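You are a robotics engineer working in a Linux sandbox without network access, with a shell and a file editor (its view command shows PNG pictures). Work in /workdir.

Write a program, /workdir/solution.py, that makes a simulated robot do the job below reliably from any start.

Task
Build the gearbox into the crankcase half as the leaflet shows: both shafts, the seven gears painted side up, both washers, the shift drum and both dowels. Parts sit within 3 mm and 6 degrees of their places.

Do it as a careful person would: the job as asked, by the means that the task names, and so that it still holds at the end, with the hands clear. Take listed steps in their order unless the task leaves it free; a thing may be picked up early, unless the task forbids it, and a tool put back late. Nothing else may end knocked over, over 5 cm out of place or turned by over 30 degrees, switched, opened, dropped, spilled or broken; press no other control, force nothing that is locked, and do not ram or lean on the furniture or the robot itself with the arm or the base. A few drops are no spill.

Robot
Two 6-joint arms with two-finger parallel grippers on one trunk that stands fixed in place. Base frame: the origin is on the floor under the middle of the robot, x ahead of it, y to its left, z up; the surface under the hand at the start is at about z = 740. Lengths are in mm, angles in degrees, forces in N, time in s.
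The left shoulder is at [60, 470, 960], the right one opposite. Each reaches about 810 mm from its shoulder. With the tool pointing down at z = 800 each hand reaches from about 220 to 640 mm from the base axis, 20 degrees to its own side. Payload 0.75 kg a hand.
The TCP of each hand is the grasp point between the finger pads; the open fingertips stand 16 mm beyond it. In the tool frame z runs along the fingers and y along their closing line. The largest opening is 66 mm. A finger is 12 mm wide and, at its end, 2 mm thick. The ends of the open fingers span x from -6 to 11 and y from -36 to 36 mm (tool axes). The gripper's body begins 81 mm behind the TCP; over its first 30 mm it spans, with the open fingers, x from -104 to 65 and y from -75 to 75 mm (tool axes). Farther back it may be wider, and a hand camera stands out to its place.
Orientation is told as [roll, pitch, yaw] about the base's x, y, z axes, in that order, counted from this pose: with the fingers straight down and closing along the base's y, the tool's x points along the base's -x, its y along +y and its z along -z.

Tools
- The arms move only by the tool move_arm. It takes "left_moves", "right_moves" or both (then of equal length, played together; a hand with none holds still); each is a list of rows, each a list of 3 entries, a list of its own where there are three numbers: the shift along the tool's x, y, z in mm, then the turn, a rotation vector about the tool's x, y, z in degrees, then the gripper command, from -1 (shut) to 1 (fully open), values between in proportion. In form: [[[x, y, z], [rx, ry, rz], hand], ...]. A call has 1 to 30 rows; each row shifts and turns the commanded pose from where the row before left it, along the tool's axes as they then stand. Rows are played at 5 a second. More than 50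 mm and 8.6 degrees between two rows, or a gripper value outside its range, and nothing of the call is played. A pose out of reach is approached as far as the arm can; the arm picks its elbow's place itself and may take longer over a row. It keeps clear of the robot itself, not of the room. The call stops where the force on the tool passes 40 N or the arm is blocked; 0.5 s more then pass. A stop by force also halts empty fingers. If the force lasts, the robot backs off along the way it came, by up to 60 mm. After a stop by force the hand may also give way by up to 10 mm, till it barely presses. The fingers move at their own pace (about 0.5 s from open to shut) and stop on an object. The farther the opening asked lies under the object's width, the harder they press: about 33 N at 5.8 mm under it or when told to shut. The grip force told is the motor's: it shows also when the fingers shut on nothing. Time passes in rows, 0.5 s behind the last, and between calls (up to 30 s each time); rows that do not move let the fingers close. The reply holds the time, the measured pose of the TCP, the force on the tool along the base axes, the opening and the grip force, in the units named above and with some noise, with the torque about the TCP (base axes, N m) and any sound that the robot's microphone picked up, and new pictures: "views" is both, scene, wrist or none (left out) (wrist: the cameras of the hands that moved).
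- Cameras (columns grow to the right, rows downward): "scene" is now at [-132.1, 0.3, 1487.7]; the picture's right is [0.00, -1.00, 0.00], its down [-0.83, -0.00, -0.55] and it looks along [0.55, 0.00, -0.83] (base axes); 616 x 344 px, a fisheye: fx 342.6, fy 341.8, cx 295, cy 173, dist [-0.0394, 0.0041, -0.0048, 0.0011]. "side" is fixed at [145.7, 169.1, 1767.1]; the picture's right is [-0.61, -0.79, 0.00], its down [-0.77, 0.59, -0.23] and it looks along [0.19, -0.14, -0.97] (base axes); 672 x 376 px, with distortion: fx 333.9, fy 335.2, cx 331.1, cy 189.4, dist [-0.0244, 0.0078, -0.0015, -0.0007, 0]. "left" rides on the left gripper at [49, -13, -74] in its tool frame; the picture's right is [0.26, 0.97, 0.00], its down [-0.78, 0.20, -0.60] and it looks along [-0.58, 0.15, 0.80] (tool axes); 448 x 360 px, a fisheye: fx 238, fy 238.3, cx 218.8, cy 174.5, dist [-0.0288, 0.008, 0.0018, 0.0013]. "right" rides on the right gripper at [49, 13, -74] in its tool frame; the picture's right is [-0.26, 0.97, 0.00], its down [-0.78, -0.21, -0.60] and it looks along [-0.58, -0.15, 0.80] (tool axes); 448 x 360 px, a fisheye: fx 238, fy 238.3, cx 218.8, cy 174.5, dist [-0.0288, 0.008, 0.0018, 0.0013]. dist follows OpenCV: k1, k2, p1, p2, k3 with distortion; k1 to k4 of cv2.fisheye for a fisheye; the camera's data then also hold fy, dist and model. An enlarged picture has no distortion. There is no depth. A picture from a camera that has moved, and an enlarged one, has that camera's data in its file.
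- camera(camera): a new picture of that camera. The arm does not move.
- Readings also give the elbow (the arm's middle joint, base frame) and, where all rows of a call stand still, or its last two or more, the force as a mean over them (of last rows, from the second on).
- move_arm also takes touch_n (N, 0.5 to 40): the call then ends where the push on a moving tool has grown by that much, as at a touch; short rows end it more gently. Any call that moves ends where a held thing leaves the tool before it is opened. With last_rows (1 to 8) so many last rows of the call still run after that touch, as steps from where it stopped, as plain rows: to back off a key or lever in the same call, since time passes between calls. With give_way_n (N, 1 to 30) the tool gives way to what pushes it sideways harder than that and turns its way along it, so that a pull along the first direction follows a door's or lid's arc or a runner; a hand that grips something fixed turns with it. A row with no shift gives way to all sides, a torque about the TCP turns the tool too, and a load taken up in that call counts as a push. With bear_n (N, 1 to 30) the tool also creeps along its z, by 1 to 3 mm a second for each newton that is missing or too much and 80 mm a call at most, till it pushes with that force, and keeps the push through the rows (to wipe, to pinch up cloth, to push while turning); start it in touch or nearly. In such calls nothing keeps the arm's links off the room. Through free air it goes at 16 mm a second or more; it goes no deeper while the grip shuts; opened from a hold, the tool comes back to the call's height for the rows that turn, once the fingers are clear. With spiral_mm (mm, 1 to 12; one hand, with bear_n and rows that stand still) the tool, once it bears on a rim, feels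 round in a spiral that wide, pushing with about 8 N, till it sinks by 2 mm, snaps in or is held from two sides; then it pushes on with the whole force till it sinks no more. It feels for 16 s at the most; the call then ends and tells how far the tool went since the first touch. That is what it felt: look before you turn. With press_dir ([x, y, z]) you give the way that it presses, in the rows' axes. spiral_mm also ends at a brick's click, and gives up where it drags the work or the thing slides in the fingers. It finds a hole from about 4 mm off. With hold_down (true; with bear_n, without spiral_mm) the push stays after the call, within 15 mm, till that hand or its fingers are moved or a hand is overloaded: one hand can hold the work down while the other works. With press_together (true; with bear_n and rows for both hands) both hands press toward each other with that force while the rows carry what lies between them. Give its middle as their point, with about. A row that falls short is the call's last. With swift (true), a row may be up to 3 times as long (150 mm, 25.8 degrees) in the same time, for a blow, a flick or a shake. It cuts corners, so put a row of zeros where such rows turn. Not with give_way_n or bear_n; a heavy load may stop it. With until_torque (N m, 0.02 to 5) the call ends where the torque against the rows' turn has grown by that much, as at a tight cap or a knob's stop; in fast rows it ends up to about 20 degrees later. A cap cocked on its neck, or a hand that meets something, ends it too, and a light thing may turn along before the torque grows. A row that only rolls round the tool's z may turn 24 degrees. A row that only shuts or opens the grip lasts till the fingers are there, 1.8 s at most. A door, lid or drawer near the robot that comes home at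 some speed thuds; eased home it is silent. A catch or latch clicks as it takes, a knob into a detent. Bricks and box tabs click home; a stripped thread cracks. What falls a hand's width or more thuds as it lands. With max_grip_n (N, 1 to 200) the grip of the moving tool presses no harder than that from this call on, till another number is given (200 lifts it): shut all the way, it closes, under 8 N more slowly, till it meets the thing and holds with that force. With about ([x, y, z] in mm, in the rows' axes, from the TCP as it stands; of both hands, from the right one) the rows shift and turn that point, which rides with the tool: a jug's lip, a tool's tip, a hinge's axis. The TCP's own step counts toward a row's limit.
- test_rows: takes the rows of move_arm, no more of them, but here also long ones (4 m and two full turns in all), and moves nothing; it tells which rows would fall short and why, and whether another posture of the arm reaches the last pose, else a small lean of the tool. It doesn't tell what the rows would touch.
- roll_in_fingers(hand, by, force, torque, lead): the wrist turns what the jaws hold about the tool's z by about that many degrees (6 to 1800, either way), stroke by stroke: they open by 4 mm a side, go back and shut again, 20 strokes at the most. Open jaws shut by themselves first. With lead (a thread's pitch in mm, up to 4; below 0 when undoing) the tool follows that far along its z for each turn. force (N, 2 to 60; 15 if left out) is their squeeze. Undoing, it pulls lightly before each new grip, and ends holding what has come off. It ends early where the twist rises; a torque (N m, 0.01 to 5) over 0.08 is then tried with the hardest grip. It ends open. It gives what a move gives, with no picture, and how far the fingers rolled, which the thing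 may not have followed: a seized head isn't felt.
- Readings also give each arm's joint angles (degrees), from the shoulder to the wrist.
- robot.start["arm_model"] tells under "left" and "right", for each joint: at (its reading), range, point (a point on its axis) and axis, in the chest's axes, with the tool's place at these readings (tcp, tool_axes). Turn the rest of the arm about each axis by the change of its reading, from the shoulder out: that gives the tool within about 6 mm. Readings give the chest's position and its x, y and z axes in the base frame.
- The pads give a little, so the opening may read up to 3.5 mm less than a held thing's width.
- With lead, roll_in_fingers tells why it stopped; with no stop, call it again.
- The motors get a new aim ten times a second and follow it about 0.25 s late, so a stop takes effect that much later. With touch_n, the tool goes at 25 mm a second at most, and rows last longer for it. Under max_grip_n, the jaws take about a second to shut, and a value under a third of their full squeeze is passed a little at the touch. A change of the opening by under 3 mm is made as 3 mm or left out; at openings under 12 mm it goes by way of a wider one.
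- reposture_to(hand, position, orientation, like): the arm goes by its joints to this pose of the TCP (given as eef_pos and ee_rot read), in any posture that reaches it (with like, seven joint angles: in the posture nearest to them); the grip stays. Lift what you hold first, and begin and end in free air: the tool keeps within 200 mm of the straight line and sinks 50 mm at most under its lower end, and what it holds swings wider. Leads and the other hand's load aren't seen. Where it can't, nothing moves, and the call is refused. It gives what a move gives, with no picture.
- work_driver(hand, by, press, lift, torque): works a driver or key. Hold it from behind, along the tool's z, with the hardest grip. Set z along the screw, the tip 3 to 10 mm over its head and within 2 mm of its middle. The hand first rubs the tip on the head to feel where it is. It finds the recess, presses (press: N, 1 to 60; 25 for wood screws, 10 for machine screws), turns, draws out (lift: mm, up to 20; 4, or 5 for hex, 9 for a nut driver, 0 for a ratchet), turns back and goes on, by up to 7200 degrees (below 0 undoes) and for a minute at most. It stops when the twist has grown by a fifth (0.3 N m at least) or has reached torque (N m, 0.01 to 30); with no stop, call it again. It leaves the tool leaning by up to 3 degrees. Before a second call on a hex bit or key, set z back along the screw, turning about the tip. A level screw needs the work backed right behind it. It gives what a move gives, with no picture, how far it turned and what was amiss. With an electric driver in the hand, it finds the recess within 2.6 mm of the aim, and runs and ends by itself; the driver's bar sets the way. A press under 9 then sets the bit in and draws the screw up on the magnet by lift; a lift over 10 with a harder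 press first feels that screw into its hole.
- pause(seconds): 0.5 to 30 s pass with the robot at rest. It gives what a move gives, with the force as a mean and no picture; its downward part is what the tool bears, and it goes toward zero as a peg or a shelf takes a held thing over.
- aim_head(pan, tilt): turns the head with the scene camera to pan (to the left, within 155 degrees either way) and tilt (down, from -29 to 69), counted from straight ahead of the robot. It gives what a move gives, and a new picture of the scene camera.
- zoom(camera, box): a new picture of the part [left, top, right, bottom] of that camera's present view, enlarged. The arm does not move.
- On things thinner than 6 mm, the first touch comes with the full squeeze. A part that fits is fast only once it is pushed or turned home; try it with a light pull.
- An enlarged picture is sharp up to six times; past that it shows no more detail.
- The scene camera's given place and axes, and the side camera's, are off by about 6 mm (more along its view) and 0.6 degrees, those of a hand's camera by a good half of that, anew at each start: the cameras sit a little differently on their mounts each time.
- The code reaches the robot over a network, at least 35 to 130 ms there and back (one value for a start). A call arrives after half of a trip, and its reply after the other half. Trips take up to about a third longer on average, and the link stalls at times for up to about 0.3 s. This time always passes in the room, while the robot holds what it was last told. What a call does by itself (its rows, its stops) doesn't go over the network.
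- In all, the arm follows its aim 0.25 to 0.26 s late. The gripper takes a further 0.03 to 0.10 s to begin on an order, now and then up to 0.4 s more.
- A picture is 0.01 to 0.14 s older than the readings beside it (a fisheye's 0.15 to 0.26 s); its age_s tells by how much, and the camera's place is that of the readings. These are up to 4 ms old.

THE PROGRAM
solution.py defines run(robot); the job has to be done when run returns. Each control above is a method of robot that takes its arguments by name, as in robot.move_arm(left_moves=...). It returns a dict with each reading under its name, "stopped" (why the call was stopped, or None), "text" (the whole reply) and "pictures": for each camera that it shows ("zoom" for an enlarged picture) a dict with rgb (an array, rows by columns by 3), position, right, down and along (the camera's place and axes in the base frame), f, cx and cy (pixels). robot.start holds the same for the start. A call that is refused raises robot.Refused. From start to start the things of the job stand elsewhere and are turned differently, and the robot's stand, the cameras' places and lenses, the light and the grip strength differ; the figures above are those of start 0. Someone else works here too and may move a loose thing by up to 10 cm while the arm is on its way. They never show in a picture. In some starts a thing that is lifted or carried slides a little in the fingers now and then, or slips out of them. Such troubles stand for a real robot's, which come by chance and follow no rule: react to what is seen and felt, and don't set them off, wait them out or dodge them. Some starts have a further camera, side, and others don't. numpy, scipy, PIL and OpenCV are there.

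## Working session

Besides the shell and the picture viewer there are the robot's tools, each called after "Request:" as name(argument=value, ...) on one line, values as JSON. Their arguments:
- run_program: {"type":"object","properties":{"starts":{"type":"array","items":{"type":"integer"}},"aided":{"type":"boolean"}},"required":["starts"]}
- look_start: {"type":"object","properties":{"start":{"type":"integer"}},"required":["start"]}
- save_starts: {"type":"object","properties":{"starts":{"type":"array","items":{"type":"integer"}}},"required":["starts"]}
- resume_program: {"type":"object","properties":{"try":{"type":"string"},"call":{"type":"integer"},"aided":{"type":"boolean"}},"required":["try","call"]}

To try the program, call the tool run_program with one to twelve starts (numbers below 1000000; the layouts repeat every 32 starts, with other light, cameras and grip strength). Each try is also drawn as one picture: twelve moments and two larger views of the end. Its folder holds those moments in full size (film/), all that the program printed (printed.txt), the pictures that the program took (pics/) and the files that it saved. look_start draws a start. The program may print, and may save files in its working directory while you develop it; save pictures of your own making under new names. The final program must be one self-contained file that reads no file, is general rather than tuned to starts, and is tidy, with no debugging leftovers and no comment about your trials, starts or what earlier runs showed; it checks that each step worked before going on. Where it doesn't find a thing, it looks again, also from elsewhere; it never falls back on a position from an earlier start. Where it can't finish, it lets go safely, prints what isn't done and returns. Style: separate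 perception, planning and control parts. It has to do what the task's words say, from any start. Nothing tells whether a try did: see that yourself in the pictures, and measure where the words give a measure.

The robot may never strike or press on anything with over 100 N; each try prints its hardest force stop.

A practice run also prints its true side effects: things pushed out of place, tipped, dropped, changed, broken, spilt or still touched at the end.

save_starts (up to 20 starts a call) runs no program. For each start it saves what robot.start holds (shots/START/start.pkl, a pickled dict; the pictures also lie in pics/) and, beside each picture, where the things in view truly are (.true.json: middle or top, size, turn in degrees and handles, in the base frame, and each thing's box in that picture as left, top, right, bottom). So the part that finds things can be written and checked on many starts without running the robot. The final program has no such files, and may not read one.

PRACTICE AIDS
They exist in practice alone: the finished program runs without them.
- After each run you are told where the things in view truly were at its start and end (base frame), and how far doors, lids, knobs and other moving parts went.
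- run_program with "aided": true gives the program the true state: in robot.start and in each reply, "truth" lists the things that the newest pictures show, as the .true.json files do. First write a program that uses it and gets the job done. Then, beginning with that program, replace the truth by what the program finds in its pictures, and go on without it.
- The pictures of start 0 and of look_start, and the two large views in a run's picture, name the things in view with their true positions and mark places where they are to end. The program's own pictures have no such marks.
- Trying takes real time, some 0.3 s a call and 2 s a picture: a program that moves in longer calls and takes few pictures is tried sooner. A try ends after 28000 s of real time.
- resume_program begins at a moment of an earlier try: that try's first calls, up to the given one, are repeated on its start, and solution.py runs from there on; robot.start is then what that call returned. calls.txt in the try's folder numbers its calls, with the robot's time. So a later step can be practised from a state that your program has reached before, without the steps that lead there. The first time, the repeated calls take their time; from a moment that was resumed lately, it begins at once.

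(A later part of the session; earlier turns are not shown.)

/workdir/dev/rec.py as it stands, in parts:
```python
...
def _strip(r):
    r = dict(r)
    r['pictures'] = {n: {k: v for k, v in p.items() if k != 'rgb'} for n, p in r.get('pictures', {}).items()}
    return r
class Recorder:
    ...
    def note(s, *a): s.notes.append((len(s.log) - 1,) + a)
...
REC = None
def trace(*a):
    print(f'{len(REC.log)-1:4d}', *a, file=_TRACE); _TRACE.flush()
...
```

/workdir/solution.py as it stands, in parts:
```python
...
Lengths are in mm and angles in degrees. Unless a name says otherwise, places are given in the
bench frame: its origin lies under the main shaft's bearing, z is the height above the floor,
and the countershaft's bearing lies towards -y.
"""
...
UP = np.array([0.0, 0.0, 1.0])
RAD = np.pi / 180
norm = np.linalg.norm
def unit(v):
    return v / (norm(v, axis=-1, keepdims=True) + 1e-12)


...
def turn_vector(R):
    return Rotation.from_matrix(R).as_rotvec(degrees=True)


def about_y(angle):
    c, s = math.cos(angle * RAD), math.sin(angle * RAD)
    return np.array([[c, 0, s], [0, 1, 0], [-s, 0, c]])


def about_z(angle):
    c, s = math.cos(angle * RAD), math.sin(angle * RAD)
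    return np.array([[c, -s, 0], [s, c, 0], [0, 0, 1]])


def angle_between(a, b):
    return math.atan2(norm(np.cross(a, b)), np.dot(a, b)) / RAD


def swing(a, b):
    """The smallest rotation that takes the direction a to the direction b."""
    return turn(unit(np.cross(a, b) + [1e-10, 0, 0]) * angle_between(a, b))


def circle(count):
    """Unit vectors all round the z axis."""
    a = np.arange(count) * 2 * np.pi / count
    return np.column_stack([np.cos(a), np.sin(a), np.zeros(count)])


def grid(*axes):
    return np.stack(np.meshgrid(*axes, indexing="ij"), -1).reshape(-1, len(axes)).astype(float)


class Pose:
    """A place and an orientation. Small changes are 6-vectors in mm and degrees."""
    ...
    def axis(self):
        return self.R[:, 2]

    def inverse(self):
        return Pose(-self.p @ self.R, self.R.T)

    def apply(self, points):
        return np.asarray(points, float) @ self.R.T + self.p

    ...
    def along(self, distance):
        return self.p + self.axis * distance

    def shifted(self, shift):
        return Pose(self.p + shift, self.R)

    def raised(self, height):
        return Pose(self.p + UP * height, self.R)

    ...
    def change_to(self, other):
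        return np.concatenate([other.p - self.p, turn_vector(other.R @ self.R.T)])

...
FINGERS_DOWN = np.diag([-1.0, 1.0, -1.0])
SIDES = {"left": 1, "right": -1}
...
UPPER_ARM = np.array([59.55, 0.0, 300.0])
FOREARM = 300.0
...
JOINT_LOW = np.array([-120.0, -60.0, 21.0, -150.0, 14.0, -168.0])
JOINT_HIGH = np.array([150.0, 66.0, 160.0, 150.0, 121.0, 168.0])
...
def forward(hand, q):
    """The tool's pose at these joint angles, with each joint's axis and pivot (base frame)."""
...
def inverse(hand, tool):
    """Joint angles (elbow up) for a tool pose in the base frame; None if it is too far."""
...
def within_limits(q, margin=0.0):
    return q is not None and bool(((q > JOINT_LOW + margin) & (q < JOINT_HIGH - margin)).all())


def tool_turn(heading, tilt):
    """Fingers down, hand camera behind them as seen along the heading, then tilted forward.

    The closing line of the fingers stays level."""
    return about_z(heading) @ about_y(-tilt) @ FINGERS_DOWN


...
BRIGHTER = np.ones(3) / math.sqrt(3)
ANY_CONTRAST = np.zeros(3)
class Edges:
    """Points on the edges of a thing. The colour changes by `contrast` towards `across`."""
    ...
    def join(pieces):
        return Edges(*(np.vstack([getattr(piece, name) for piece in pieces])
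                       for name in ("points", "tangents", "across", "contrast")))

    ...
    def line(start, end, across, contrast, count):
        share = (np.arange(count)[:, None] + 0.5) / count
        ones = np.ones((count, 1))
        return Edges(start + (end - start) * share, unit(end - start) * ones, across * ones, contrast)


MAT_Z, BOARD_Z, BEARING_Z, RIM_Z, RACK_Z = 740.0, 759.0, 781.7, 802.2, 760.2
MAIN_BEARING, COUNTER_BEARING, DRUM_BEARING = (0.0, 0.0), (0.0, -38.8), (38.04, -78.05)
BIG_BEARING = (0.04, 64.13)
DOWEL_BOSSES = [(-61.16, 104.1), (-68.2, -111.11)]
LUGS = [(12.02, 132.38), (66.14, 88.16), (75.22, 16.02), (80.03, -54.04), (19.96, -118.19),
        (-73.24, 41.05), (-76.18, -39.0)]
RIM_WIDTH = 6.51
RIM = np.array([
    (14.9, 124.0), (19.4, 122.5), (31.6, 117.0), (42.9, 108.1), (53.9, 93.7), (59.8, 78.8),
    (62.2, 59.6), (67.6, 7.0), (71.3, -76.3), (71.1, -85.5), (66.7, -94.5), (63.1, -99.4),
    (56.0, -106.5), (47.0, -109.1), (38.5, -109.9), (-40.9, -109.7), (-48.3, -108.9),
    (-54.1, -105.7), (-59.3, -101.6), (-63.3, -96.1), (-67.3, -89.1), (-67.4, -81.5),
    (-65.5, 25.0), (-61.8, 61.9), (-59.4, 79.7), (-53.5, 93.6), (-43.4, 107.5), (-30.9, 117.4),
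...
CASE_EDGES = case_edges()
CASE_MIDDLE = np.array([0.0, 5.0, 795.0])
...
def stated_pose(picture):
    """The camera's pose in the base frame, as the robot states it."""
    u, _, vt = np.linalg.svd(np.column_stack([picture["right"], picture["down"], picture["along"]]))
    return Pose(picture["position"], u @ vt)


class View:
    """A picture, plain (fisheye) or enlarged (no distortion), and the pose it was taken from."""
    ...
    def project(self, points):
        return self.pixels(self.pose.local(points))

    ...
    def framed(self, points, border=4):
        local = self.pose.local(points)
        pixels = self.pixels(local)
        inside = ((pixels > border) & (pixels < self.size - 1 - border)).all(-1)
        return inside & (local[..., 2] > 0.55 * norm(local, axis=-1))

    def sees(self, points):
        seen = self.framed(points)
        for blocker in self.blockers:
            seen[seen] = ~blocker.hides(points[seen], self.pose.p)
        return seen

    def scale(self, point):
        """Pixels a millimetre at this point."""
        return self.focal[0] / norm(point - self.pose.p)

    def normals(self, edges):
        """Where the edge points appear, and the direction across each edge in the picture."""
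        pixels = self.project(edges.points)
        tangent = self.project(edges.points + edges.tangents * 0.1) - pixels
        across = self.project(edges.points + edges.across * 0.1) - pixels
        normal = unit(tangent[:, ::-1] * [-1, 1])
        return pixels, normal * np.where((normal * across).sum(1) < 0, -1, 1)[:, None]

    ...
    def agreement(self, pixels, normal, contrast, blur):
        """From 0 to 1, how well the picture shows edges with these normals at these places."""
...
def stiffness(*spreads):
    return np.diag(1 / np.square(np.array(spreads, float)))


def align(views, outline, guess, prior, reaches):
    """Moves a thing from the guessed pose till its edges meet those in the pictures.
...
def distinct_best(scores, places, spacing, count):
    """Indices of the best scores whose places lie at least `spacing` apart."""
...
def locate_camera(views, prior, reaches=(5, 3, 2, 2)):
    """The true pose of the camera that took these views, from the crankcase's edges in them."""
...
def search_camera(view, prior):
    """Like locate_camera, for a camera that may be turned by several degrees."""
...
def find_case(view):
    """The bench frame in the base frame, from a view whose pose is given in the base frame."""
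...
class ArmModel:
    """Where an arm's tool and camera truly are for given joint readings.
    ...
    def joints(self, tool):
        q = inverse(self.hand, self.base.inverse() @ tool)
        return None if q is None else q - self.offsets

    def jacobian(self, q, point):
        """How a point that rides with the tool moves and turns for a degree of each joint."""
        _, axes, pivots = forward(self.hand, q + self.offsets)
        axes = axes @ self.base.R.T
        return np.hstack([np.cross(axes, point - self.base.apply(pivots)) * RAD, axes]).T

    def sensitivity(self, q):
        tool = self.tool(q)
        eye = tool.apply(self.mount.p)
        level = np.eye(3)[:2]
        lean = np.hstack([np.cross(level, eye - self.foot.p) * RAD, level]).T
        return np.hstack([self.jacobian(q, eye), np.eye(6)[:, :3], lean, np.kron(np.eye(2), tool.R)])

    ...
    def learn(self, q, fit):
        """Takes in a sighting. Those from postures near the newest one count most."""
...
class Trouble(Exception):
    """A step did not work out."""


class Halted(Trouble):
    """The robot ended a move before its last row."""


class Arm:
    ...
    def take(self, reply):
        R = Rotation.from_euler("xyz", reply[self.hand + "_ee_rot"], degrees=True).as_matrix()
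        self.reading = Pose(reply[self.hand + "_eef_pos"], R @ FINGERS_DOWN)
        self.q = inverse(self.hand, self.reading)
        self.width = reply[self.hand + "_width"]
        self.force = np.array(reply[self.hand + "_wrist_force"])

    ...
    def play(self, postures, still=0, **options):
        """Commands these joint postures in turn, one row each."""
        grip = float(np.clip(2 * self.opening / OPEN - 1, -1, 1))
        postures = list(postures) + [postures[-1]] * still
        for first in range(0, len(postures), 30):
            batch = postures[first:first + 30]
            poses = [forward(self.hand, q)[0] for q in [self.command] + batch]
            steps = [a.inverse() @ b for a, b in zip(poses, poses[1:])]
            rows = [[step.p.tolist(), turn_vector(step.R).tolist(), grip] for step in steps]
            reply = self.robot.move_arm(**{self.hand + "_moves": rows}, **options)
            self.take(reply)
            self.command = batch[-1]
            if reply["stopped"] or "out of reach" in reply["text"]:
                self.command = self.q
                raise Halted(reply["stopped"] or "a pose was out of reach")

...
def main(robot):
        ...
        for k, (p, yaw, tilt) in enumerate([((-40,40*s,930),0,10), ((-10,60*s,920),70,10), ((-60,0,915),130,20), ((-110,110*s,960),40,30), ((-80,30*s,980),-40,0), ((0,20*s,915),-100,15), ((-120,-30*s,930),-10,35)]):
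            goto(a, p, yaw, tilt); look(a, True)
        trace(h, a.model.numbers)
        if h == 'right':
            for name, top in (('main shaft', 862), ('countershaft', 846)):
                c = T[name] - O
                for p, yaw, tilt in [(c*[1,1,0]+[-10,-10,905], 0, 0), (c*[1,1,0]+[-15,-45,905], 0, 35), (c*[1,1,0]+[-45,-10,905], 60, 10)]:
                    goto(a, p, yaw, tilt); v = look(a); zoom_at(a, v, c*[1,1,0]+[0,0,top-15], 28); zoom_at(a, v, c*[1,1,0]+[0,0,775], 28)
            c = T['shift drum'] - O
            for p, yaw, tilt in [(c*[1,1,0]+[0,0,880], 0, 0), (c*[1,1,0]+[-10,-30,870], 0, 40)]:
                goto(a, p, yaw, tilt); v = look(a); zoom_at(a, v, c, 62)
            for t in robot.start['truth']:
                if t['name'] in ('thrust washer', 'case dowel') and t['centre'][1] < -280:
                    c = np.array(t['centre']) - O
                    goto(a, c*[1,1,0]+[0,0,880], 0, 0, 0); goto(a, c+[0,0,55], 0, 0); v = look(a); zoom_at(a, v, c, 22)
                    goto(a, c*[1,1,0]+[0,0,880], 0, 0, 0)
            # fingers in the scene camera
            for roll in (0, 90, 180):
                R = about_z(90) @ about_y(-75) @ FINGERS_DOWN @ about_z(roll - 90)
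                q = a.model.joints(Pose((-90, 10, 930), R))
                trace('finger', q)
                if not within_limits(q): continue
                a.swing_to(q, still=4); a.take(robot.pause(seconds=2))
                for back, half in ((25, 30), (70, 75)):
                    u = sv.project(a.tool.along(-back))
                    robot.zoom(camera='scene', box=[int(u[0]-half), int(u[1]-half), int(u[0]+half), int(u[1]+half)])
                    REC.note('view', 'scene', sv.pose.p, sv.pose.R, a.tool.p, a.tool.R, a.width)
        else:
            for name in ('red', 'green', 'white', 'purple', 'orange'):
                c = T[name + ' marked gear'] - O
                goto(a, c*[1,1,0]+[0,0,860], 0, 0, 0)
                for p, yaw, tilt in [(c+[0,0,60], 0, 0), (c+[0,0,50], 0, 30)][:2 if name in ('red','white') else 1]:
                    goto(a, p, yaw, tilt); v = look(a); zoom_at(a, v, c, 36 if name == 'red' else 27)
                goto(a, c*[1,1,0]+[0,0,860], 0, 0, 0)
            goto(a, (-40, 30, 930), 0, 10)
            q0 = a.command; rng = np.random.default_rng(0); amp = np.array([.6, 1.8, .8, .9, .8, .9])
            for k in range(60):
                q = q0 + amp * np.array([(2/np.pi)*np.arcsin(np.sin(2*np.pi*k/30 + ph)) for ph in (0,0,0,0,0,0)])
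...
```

View /workdir/view/a.png

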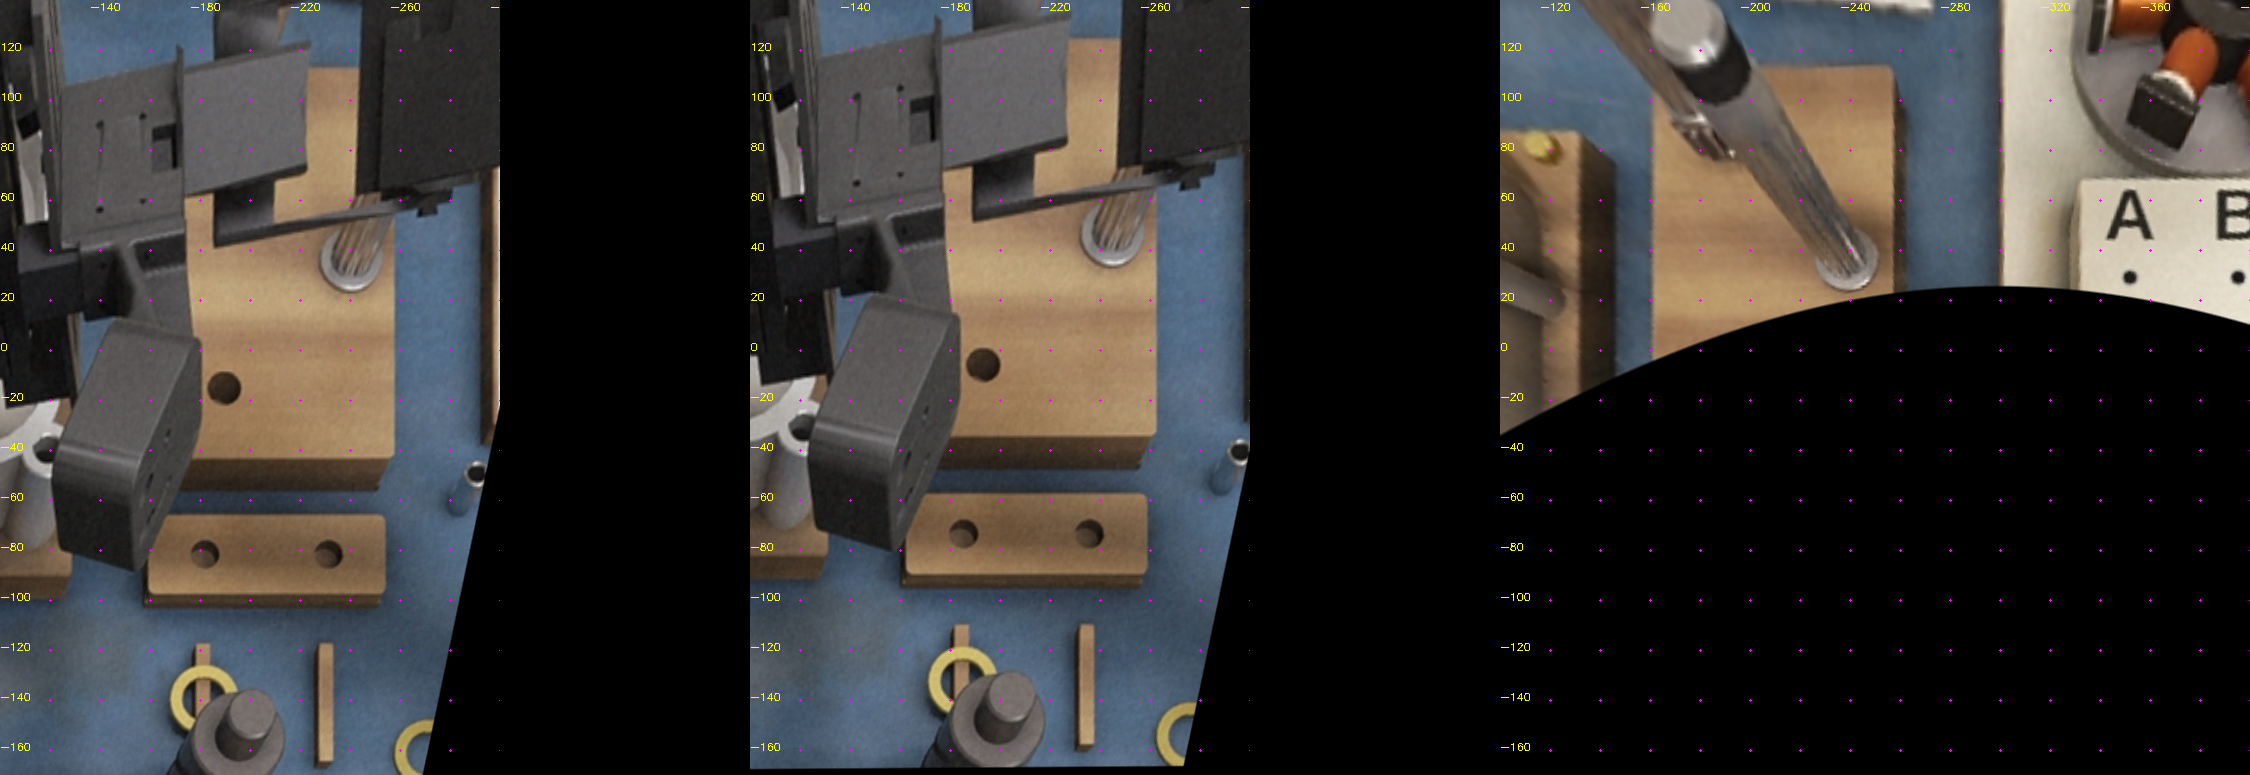

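View /workdir/view/b.png

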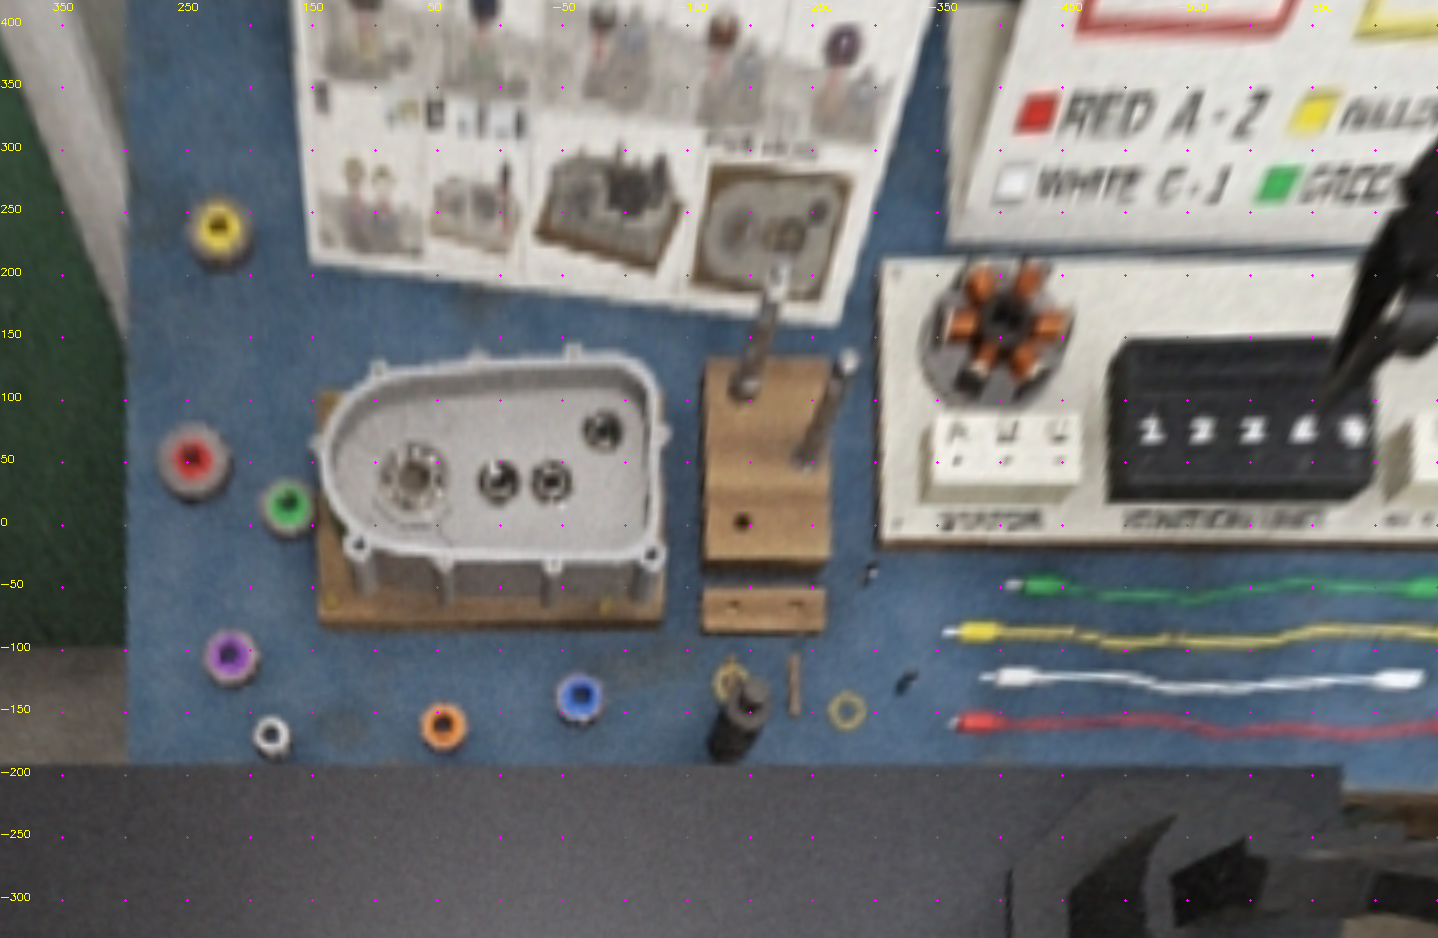

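```bash
cd /workdir && cat > src/22_parts.py <<'E'
class Shape:
    """A turned part. In its own frame z runs along the axis, up from the end that goes in first.

    profile: (z, outer radius) pairs. rings: (z, radius, contrast outwards, side) of the circles
    that show on it, where side is 1 or -1 if only the half towards or away from the eye is sharp.
    flanks: (z from, z to, radius) of the stretches whose outline shows. grips: (z, width)."""

    def __init__(self, profile, bore, rings, flanks, grips):
        self.heights, self.radii = np.array(profile, float).T
        self.bore, self.rings, self.flanks, self.grips = bore, rings, flanks, grips
        self.length, self.radius = self.heights[-1], self.radii.max()
        self.middle = UP * self.length / 2
        self.skin = self.surface(1.0)
        self.hull = self.surface(4.0)

    def surface(self, spacing):
        outline = [(0, 0), *zip(self.heights, self.radii), (self.length, 0)]
        points = []
        for a, b in zip(outline, outline[1:]):
            for z, radius in np.linspace(a, b, int(math.dist(a, b) / spacing) + 2):
                points.append(circle(int(2 * np.pi * radius / spacing) + 1) * radius + UP * z)
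        return np.vstack(points)

    def contains(self, points, margin):
        z, radius = points[..., 2], np.hypot(points[..., 0], points[..., 1])
        return ((z > -margin) & (z < self.length + margin) & (radius > self.bore - margin)
                & (radius < np.interp(z, self.heights, self.radii) + margin))

    def hides(self, points, eye, margin):
        """Which points this part keeps from the eye; all in the part's own frame."""
        rays, size = unit(eye - points), math.hypot(self.radius, self.length / 2) + 2
        nearest = ((self.middle - points) * rays).sum(1)
        close = norm(points + rays * nearest[:, None] - self.middle, axis=1) < size
        steps = nearest[close, None] + np.arange(-size, size, 0.8)
        inside = self.contains(points[close, None] + rays[close, None] * steps[..., None], margin)
        close[close] = (inside & (steps > 0.5)).any(1)
        return close

    def edges(self, eye):
        """The edges that show from this place in the part's own frame."""
        towards, distance = unit(eye * [1, 1, 0] + [1e-9, 0, 0]), max(math.hypot(*eye[:2]), 1e-6)
        pieces = []
        for z, radius, contrast, side in self.rings:
            ring = Edges.ring((0, 0, z), radius, contrast, int(24 + 1.5 * radius))
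            facing = unit((eye - ring.points) * [1, 1, 0])
            pieces.append(ring[side * (ring.across * facing).sum(1) > -0.1])
        for low, high, radius in self.flanks:
            if distance > 1.5 * radius:
                for sign in (1, -1):
                    out = about_z(sign * math.acos(radius / distance) / RAD) @ towards
                    pieces.append(Edges.line(out * radius + UP * low, out * radius + UP * high, out,
                                             ANY_CONTRAST, int((high - low) / 2) + 2))
        edges = Edges.join(pieces)
        return edges[~self.hides(edges.points, eye, -0.35)]


def gear(diameter, paint):
    """paint is the colour of the hub; the white gear's hub has no painted ring round it."""
    teeth, paint = diameter / 2, np.array(paint, float)
    tint = unit(paint - paint.mean())
    if np.ptp(paint) < 30:
        rings = [(15, 8.78, BRIGHTER, 1), (15, 11.6, -BRIGHTER, 0), (12, 8.78, BRIGHTER, -1)]
    else:
        rings = [(15, 8.78, unit(paint), 1), (12, 14.6, -tint, 0), (12, 8.78, unit(paint), -1)]
    shape = Shape([(0, teeth), (11.9, teeth), (12, 11.8), (15, 11.8)], 8.78, rings, [], [(6.5, diameter)])
    shape.paint = paint
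    return shape


BRASS = unit(np.array([0.8, 0.6, -1.0]))
GEARS = {"red": gear(56, (190, 40, 30)), "yellow": gear(49, (215, 185, 30)),
         "green": gear(42, (35, 135, 50)), "blue": gear(36, (45, 100, 205)),
         "white": gear(27, (200, 200, 200)), "orange": gear(34, (215, 115, 30)),
         "purple": gear(41, (120, 55, 160))}
MAIN_SHAFT = Shape(
    [(0, 6), (1.5, 7.5), (15.9, 7.5), (16, 10.3), (33, 10.3), (33.1, 8.5), (87, 8.5), (89, 7.5),
     (116.5, 7.5), (118, 6)], 0,
    [(118, 5.95, ANY_CONTRAST, 1), (116.4, 7.55, ANY_CONTRAST, 0), (112, 7.6, BRIGHTER, 1),
     (100, 7.65, -BRIGHTER, 1), (32.5, 10.2, ANY_CONTRAST, 1)],
    [(36, 85, 8.45), (91, 116, 7.6), (2, 15, 7.5)], [(68, 17), (97, 15)])
COUNTERSHAFT = Shape(
    [(0, 6), (1.5, 7.5), (15.9, 7.5), (16, 12.5), (18, 12.5), (18.1, 8.5), (87, 8.5), (89, 7.5),
     (100.5, 7.5), (102, 6)], 0,
    [(102, 5.95, ANY_CONTRAST, 1), (100.4, 7.55, ANY_CONTRAST, -1), (99.5, 7.6, -BRIGHTER, 1),
     (92, 7.65, BRIGHTER, 1), (18, 12.3, ANY_CONTRAST, 0)],
    [(21, 85, 8.45), (91, 99, 7.6), (2, 15, 7.5)], [(68, 17)])
WASHER = Shape([(0, 13.65), (2, 13.65)], 9.15, [(2, 13.62, -BRASS, 0), (2, 9.16, BRASS, 0)], [], [(1, 27.3)])
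DOWEL = Shape([(0, 4.5), (0.5, 4.95), (19.5, 4.95), (20, 4.5)], 3.95,
              [(20, 3.95, BRIGHTER, 0), (0.4, 4.9, ANY_CONTRAST, 1)], [(1, 19, 4.95)], [(17, 9.9)])
DRUM = Shape([(0, 5), (1, 6), (13.9, 6), (14, 17.5), (73, 17.5), (74, 16.8), (74.1, 9), (90.3, 9), (91, 8.3)], 0,
             [(91, 8.3, ANY_CONTRAST, 0), (73.5, 17.2, ANY_CONTRAST, 0), (14.3, 17.4, ANY_CONTRAST, 1)],
             [(16, 72, 17.5), (76, 90, 9), (1, 13, 6)], [(57, 35)])


class Part:
    """A part of the gearbox, where it belongs and where it was last seen.

    It meets its seat at the height `mouth`. Gears and washers go on the part `carrier`."""

    def __init__(self, name, shape, place, seat, mouth, carrier=None):
        self.name, self.shape, self.carrier = name, shape, carrier
        self.seat, self.mouth = Pose((*place, seat)), mouth
        self.pose = None
        self.fitted = False

    def hides(self, points, eye):
        if self.pose is None:
            return np.zeros(len(points), bool)
        return self.shape.hides(self.pose.local(points), self.pose.local(eye), 1.0)


def gearbox():
    """All parts in the order of the leaflet."""
    foot = BEARING_Z - 16
    main = Part("main shaft", MAIN_SHAFT, MAIN_BEARING, foot, BEARING_Z)
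    counter = Part("countershaft", COUNTERSHAFT, COUNTER_BEARING, foot, BEARING_Z)

    def threaded(name, shape, shaft, height):
        return Part(name, shape, shaft.seat.p[:2], foot + height, foot + shaft.shape.length, shaft)

    stacks = [(counter, 18, ("red", "yellow", "green", "blue")), (main, 33, ("white", "orange", "purple"))]
    return [main, counter,
            *(threaded(f"{colour} gear", GEARS[colour], shaft, lowest + 15 * k)
              for shaft, lowest, colours in stacks for k, colour in enumerate(colours)),
            threaded("countershaft's washer", WASHER, counter, 78),
            threaded("main shaft's washer", WASHER, main, 78),
            Part("left dowel", DOWEL, DOWEL_BOSSES[0], RIM_Z - 10.2, RIM_Z),
            Part("right dowel", DOWEL, DOWEL_BOSSES[1], RIM_Z - 10.2, RIM_Z),
            Part("shift drum", DRUM, DRUM_BEARING, BEARING_Z - 14, BEARING_Z)]


OPEN = 66.0
FINGERTIP = 15.0
PINCH = np.array([2.5, 0.0, 10.0])


class Block:
    """A convex piece of the gripper between two rectangles, each (z, x from, x to, y from, y to)."""

    def __init__(self, near, far, spacing):
        near, far = np.array(near, float), np.array(far, float)
        corners = [(x, y, r[0]) for r in (near, far) for x in r[1:3] for y in r[3:5]]
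        self.planes = np.unique(ConvexHull(corners).equations.round(6), axis=0)
        points, layers = [], np.linspace(near, far, int(abs(far[0] - near[0]) / spacing) + 2)
        for k, (z, *sides) in enumerate(layers):
            xs, ys = (np.linspace(a, b, int((b - a) / spacing) + 2) for a, b in (sides[:2], sides[2:]))
            layer = grid(xs, ys, [z])
            rim = np.isin(layer[:, 0], sides[:2]) | np.isin(layer[:, 1], sides[2:])
            points.append(layer[rim | (k == 0)])
        self.points = np.vstack(points)

    def hides(self, points, eye, margin):
        start = points @ self.planes[:, :3].T + self.planes[:, 3] - margin
        end = self.planes[:, :3] @ eye + self.planes[:, 3] - margin
        crossing = start / (start - end + 1e-12)
        enter = np.where(start > 0, np.where(end > 0, 2, crossing), 0).max(1)
        leave = np.where((start <= 0) & (end > 0), crossing, 1).min(1)
        return enter < leave


FINGER = [Block((FINGERTIP, -2.5, 8, 0, 2), (-5, -11, 12.5, 0, 11), 2.0),
          Block((-5, -11, 12.5, 0, 11), (-42, -27, 21, 0, 27), 4.0),
          Block((-44, -29, 28, 0, 30), (-81, -29, 28, 0, 32), 8.0)]
HOUSING = [Block((-81, -32, 32, -75, 75), (-115, -32, 32, -75, 75), 9.0),
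           Block((-72, 35, 65, -28, 28), (-111, 30, 65, -28, 28), 9.0),
           Block((-85, -104, -55, -25, 25), (-140, -104, -30, -25, 25), 9.0),
           Block((-115, -40, 40, -40, 40), (-230, -40, 40, -40, 40), 14.0)]
FINGER_POINTS = np.vstack([block.points for block in FINGER])
HOUSING_POINTS = np.vstack([block.points for block in HOUSING])


def gripper_points(width):
    """Points all over the gripper, in the tool's frame, at this opening."""
    finger = FINGER_POINTS + [0, width / 2, 0]
    return np.vstack([finger, finger * [1, -1, 1], HOUSING_POINTS])


@dataclass
class Fingers:
    """The fingers, as something that stands in the camera's way."""
    tool: Pose
    width: float

    def hides(self, points, eye):
        hidden = np.zeros(len(points), bool)
        for sign in (1, -1):
            local, seen_from = (self.tool.local(p) * [1, sign, 1] - [0, self.width / 2, 0] for p in (points, eye))
            for block in FINGER:
                hidden |= block.hides(local, seen_from, 0.8)
        return hidden


E
cat > src/24_bench.py <<'E'
FURNITURE = [  # x from, x to, y from, y to, top
    (-85, 86, -128, 143, BOARD_Z),  # the board under the crankcase
    (-43, 113, -257, -161, RACK_Z),  # the shafts' rack
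    (-91, -59, -257, -161, 750.4),  # the dowels' rack
    (-158, -110, -186.6, -181, 747), (-158, -110, -236.6, -231, 747),  # the washers' rails
    (-24, 205, -900, -300, 753), (10, 195, -900, -328, 790),  # the wiring board and what is on it
    (-175, -35, -900, -352, 753),  # its leads
    (222, 420, -900, -352, 1000)]  # its card
SHAFT_HOLES = [(85.0, -188.8), (35.0, -238.8)]
MAT = (-213, 400, -760, 298)
CASE_FLOOR_Z = 781.0
PLATFORM = (-400, 182, -720, 720, 835)  # the robot's own, in the base frame


class Relief:
    """The height of everything over the bench, on a grid."""
    STEP = 1.25
    CORNER = np.array([-480.0, -900.0])
    CELLS = (760, 1280)
    MARGINS = (0, 1.5, 3, 6, 10, 18)

    def __init__(self, heights):
        self.heights = heights
        self.grown = {0: heights}

    @classmethod
    def of_bench(cls, base):
        """The fixed things. base is the robot's base frame in the bench frame."""
        relief = cls(np.full(cls.CELLS, MAT_Z, np.float32))
        for *sides, top in FURNITURE:
            relief.fill(rectangle(*sides), top)
        relief.fill(base.apply(rectangle(*PLATFORM[:4])), PLATFORM[4])
        rim = np.column_stack([RIM, np.zeros(len(RIM))])
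        outward = np.cross(UP, unit(np.roll(rim, -1, 0) - np.roll(rim, 1, 0)))
        relief.fill(rim + outward * RIM_WIDTH, RIM_Z)
        relief.fill(rim, CASE_FLOOR_Z)
        for centres, radius, top in [(LUGS, 6.3, RIM_Z), (DOWEL_BOSSES, 10, RIM_Z), ([BIG_BEARING], 32, 785)]:
            for centre in centres:
                relief.fill(circle(24) * radius + (*centre, 0), top)
        return relief

    def fill(self, corners, top):
        cells = (corners[:, :2] - self.CORNER) / self.STEP
        cv2.fillPoly(self.heights, [np.round(cells[:, ::-1] * 16).astype(np.int32)], float(top), shift=4)

    def cells(self, points):
        index = np.round((points[..., :2] - self.CORNER) / self.STEP).astype(int)
        return tuple(np.clip(index[..., k], 0, self.CELLS[k] - 1) for k in (0, 1))

    def with_parts(self, parts):
        heights = self.heights.copy()
        for part in parts:
            if part.pose is not None:
                skin = part.pose.apply(part.shape.skin)
                np.maximum.at(heights, self.cells(skin), skin[:, 2])
        return Relief(heights)

    def height(self, points, margin=0):
        """The greatest height within the margin of each point."""
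        if margin not in self.grown:
            size = 2 * round(margin / self.STEP) + 1
            self.grown[margin] = cv2.dilate(self.heights, cv2.getStructuringElement(cv2.MORPH_ELLIPSE, (size, size)))
        return self.grown[margin][self.cells(points)]

    def clearance(self, points, wariness=1.0):
        """The widest margin that all these points keep; -1 if one of them touches.

        wariness is the share of the margin that each point has to keep downwards as well."""
        kept = -1
        for margin in self.MARGINS:
            if (points[..., 2] - wariness * margin < self.height(points, margin) - 0.3).any():
                break
            kept = margin
        return kept

    def hides(self, points, eye):
        march = points[:, None] + unit(eye - points)[:, None] * np.arange(4.0, 100.0, 3.0)[:, None]
        return (march[..., 2] < self.height(march) - 2).any(1)


def rectangle(x_from, x_to, y_from, y_to):
    return np.array([(x_from, y_from, 0), (x_to, y_from, 0), (x_to, y_to, 0), (x_from, y_to, 0)], float)


E
cat > src/32_partfit.py <<'E'
def visible_edges(shape, view, pose):
    edges = shape.edges(pose.local(view.pose.p)).placed(pose)
    return edges[view.sees(edges.points)]


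def part_prior(pose, pivot, axes, shifts, tilts):
    """Information about a part's pose: spreads along and about these axes, round a pivot."""
    lever = pivot - pose.p
    carry = np.eye(6)
    carry[:3, 3:] = np.cross(np.eye(3), lever).T * RAD
    own = np.kron(np.eye(2), axes.T) @ carry
    spin = np.concatenate([np.zeros(3), pose.axis])
    return own.T @ stiffness(*shifts, *tilts) @ own + np.outer(spin, spin) * 4


def fit_part(views, shape, guess, prior, reaches=(4, 3, 2, 1.5, 1.5)):
    return align(views, lambda view, pose: visible_edges(shape, view, pose), guess, prior, reaches)


def likely_poses(view, shape, poses, spacing, count):
    """Those of these poses, which must differ little as seen from the camera, that look best."""
    centre = poses[len(poses) // 2]
    edges = shape.edges(centre.local(view.pose.p))
    normal = view.normals(edges.placed(centre))[1]
    places, turns = np.array([pose.p for pose in poses]), np.array([pose.R for pose in poses])
    points = edges.points @ turns.transpose(0, 2, 1) + places[:, None]
    blur = float(np.clip(round(view.scale(centre.p) * spacing * 0.7), 1, 6))
    seen = view.sees(centre.apply(edges.points))
    scores = (view.agreement(view.project(points), normal, edges.contrast, blur) * seen).sum(1)
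    ends = np.hstack([places, places + turns[:, :, 2] * shape.length])
    return [poses[k] for k in distinct_best(scores, ends, 3 * spacing, count)]


def measure_resting(views, shape, guess, span, tilt=0.3, lift=0.5):
    """The pose of a part that rests within `span` of the guess, at about its height and tilt."""
    spacing = max(0.7, span / 16)
    shifts = np.arange(-round(span / spacing), round(span / spacing) + 1) * spacing
    poses = [guess.shifted(shift) for shift in grid(shifts, shifts, [0])]
    fits = []
    for pose in likely_poses(views[0], shape, poses, spacing, 3):
        prior = part_prior(pose, pose.apply(shape.middle), np.eye(3), (5, 5, lift), (tilt, tilt, 5))
        fits.append(fit_part(views, shape, pose, prior))
    return max(fits, key=lambda fit: fit.share)


def measure_held(views, shape, tool, guess, slack):
    """The pose of a part between the fingers. It may have slid along them or turned in them."""
    pinch, lever = tool.apply(PINCH), max(shape.length / 2, shape.radius)
    steps = np.linspace(-1, 1, 11)
    changes = grid(steps * slack, [0], steps * slack, [0], steps * min(slack / lever / RAD, 5 * slack), [0])
    grip = Pose(pinch, tool.R)
    held = grip.inverse() @ guess
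    poses = [grip @ Pose(change[:3], about_y(change[4])) @ held for change in changes]
    fits = []
    for pose in [guess] + likely_poses(views[0], shape, poses, slack / 5, 3):
        prior = part_prior(pose, pinch, tool.R, (2, 0.6, 2), (0.5, 3, 0.5))
        fits.append(fit_part(views, shape, pose, prior))
    return max(fits, key=lambda fit: fit.share + 0.05 * (fit is fits[0]))


E
cat > src/40_planning.py <<'E'
# ======================================================================================
# Planning
# ======================================================================================

HOVER = 40.0
PARKED = np.array([-15.0, -28.0, 120.0, 0.0, 88.0, 0.0])
TILTS = (0, 7, -7, 14, -14, 20, -20, 26, -26, 32, -32, 38, 44, -40, 50, -48, 56, -56)


@dataclass
class Stance:
    """A pose of the tool at a part, the opening to come or go with, and how bad it is."""
    tool: Pose
    opening: float
    cost: float


def in_hand(height, tilt):
    """A part's pose in the tool's frame, pinched at this height with the tool at this tilt to it."""
    R = tool_turn(0, tilt).T
    return Pose(PINCH - R[:, 2] * height, R)


def tip_depth(tilt):
    """How far the lowest corner of a fingertip lies under the pinch."""
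    return (FINGERTIP - PINCH[2]) * math.cos(tilt * RAD) + 5.3 * abs(math.sin(tilt * RAD))


def grasps(shape):
    """Ways to hold a part: its pose in the tool's frame, its width there, and a cost."""
    for tilt in TILTS:
        for rank, (height, width) in enumerate(shape.grips):
            held = in_hand(max(height, tip_depth(tilt) + (0.0 if shape is WASHER else 1.2)), tilt)
            if shape is WASHER:
                held = held.shifted([np.clip(tilt / 5, -3, 3), 0, 0])
            if not shape.contains(held.local(HOUSING_POINTS), 6).any():
                touchy = 14 if shape is WASHER else 24 if shape.bore else 40
                yield held, width, (tilt / touchy) ** 2 + 0.2 * rank


def gripper_clearance(relief, tool, width):
    points = gripper_points(width)
    return relief.clearance(tool.apply(points), np.clip((FINGERTIP - 6 - points[:, 2]) / 40, 0, 1))


def strain(q):
    """A cost that grows towards the joints' limits."""
    room = np.minimum(q - JOINT_LOW, JOINT_HIGH - q)
    return float((np.maximum(0, 1 - room / 14) ** 2).sum() * 0.6 + (q[3] / 90) ** 2 + (q[5] / 300) ** 2)


CROWDING = {0: 6.0, 1.5: 2.0, 3: 0.8, 6: 0.25, 10: 0.08, 18: 0.0}


def best_stance(model, relief, pose, held, width, rise, gaps):
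    """The best way for an arm to be at a part that has this pose and is held like this.

    The tool must also reach `rise` higher. gaps are the openings to try, on each side."""
    level = np.cross(UP, pose.axis)
    if norm(level) > 0.05:
        across = pose.R.T @ level
        pose = pose @ Pose(R=about_z(math.atan2(across[1], across[0]) / RAD))
    options = []
    for spin in range(0, 360, 10):
        tool = pose @ Pose(R=about_z(spin)) @ held.inverse()
        roll = abs(tool.R[2, 1])
        if tool.axis[2] > -0.45 or roll > 0.35:
            continue
        postures = [model.joints(tool.raised(height)) for height in (0, rise)]
        if all(within_limits(q) for q in postures):
            options.append((max(map(strain, postures)) + 8 * roll, spin, tool))
    best = None
    for cost, _, tool in sorted(options):
        if best and cost >= best.cost:
            break
        for rank, gap in enumerate(gaps):
            opening = min(OPEN, width + 2 * gap)
            total = cost + 0.4 * rank + CROWDING.get(gripper_clearance(relief, tool, opening), np.inf)
            if total < (best.cost if best else np.inf):
                best = Stance(tool, opening, total)
    return best


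def pick_stance(model, relief, part, held, width):
    top = part.pose.apply(part.shape.hull)[:, 2].max() - part.pose.apply(held.local(PINCH))[2]
    return best_stance(model, relief, part.pose, held, width, max(top, 0) + HOVER, (7, 3.5))


def seat_stance(model, relief, part, held, width):
    """Like best_stance at the part's seat; a gear or washer may be let go of on the way down."""
    best, depth = None, part.mouth - part.seat.p[2]
    for drop in (0, 4, 10, 20, 35, 50) if part.carrier else (0,):
        if drop > max(0, depth - 12) or (best and best.cost <= drop / 20):
            break
        stance = best_stance(model, relief, part.seat.raised(drop), held, width, depth - drop + HOVER, (3,))
        if stance and (not best or stance.cost + drop / 20 < best.cost):
            best = Stance(stance.tool, stance.opening, stance.cost + drop / 20)
    return best


def straight(model, start, end, step=20.0):
    """Postures along a straight line of the tool, without the first; None if one is out of reach."""
    change = start.change_to(end)
    count = int(max(norm(change[:3]) / step, norm(change[3:]) / 5)) + 1
    postures = [model.joints(start.towards(end, (k + 1) / count)) for k in range(count)]
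    return postures if all(within_limits(q, -4) for q in postures) else None


def lifted(model, tool, level):
    """The tool's pose at a height of at least `level`, drawn in as far as reach demands."""
    inward = unit((model.foot.p - tool.p) * [1, 1, 0])
    for retreat in range(0, 130, 10):
        pose = tool.raised(max(0, level - tool.p[2])).shifted(inward * retreat)
        if within_limits(model.joints(pose), -4):
            return pose
    return None


def route(model, relief, q_start, q_end, points):
    """Postures that take the tool up, across and down, clear of everything; None if there are none.

    points are those of the gripper and of what it holds, in the tool's frame."""
    start, end = model.tool(q_start), model.tool(q_end)
    for level in np.arange(min(start.p[2], end.p[2]), 1100, 12):
        high_start, high_end = lifted(model, start, level), lifted(model, end, level)
        if high_start is None or high_end is None:
            continue
        up, down = straight(model, start, high_start, 30), straight(model, end, high_end, 30)
        if up is None or down is None:
            continue
        count = int(np.abs((down[-1] - up[-1]) * [1, 1, 1, 0.4, 0.4, 0.25]).max() / 1.5) + 2
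        across = np.linspace(up[-1], down[-1], count)
        if all((placed[:, 2] - 18 > relief.height(placed, 18)).all()
               for placed in (model.tool(q).apply(points) for q in across)):
            return up + down[::-1] + [q_end]
    return None


def survey_posture(model, relief, q_now):
    """The posture near at hand from which a picture of the crankcase tells most about the arm."""
    rng, best = np.random.default_rng(len(model.sightings)), (-np.inf, None)
    points = gripper_points(OPEN)[::7]
    for _ in range(500):
        target = CASE_MIDDLE + rng.uniform(-35, 35, 3) * [1, 1, 0]
        gaze = unit(rng.uniform(-0.75, 0.75, 3) * [1, 1, 0] - UP)
        R = swing(-UP, gaze) @ about_z(rng.uniform(0, 360)) @ FINGERS_DOWN @ about_y(-20)
        camera = Pose(target - gaze * rng.uniform(200, 300), R @ about_y(20) @ model.mount.R)
        camera = Pose(camera.p, R @ about_y(35) @ model.mount.R)
        tool = camera @ model.mount.inverse()
        q = model.joints(tool)
        if not within_limits(q, 5) or abs(q[3]) > 70 or tool.p[2] < 925:
            continue
        placed = tool.apply(points)
        if (placed[:, 2] - 45 < relief.height(placed, 18)).any():
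            continue
        H = model.sensitivity(q) / model.SCATTER[:, None]
        gain = np.linalg.slogdet(np.eye(6) + H @ model.covariance @ H.T)[1] - np.abs(q - q_now).max() / 200
        best = max(best, (gain, q), key=lambda option: option[0])
    return best[1]


E
python3 - <<'E'
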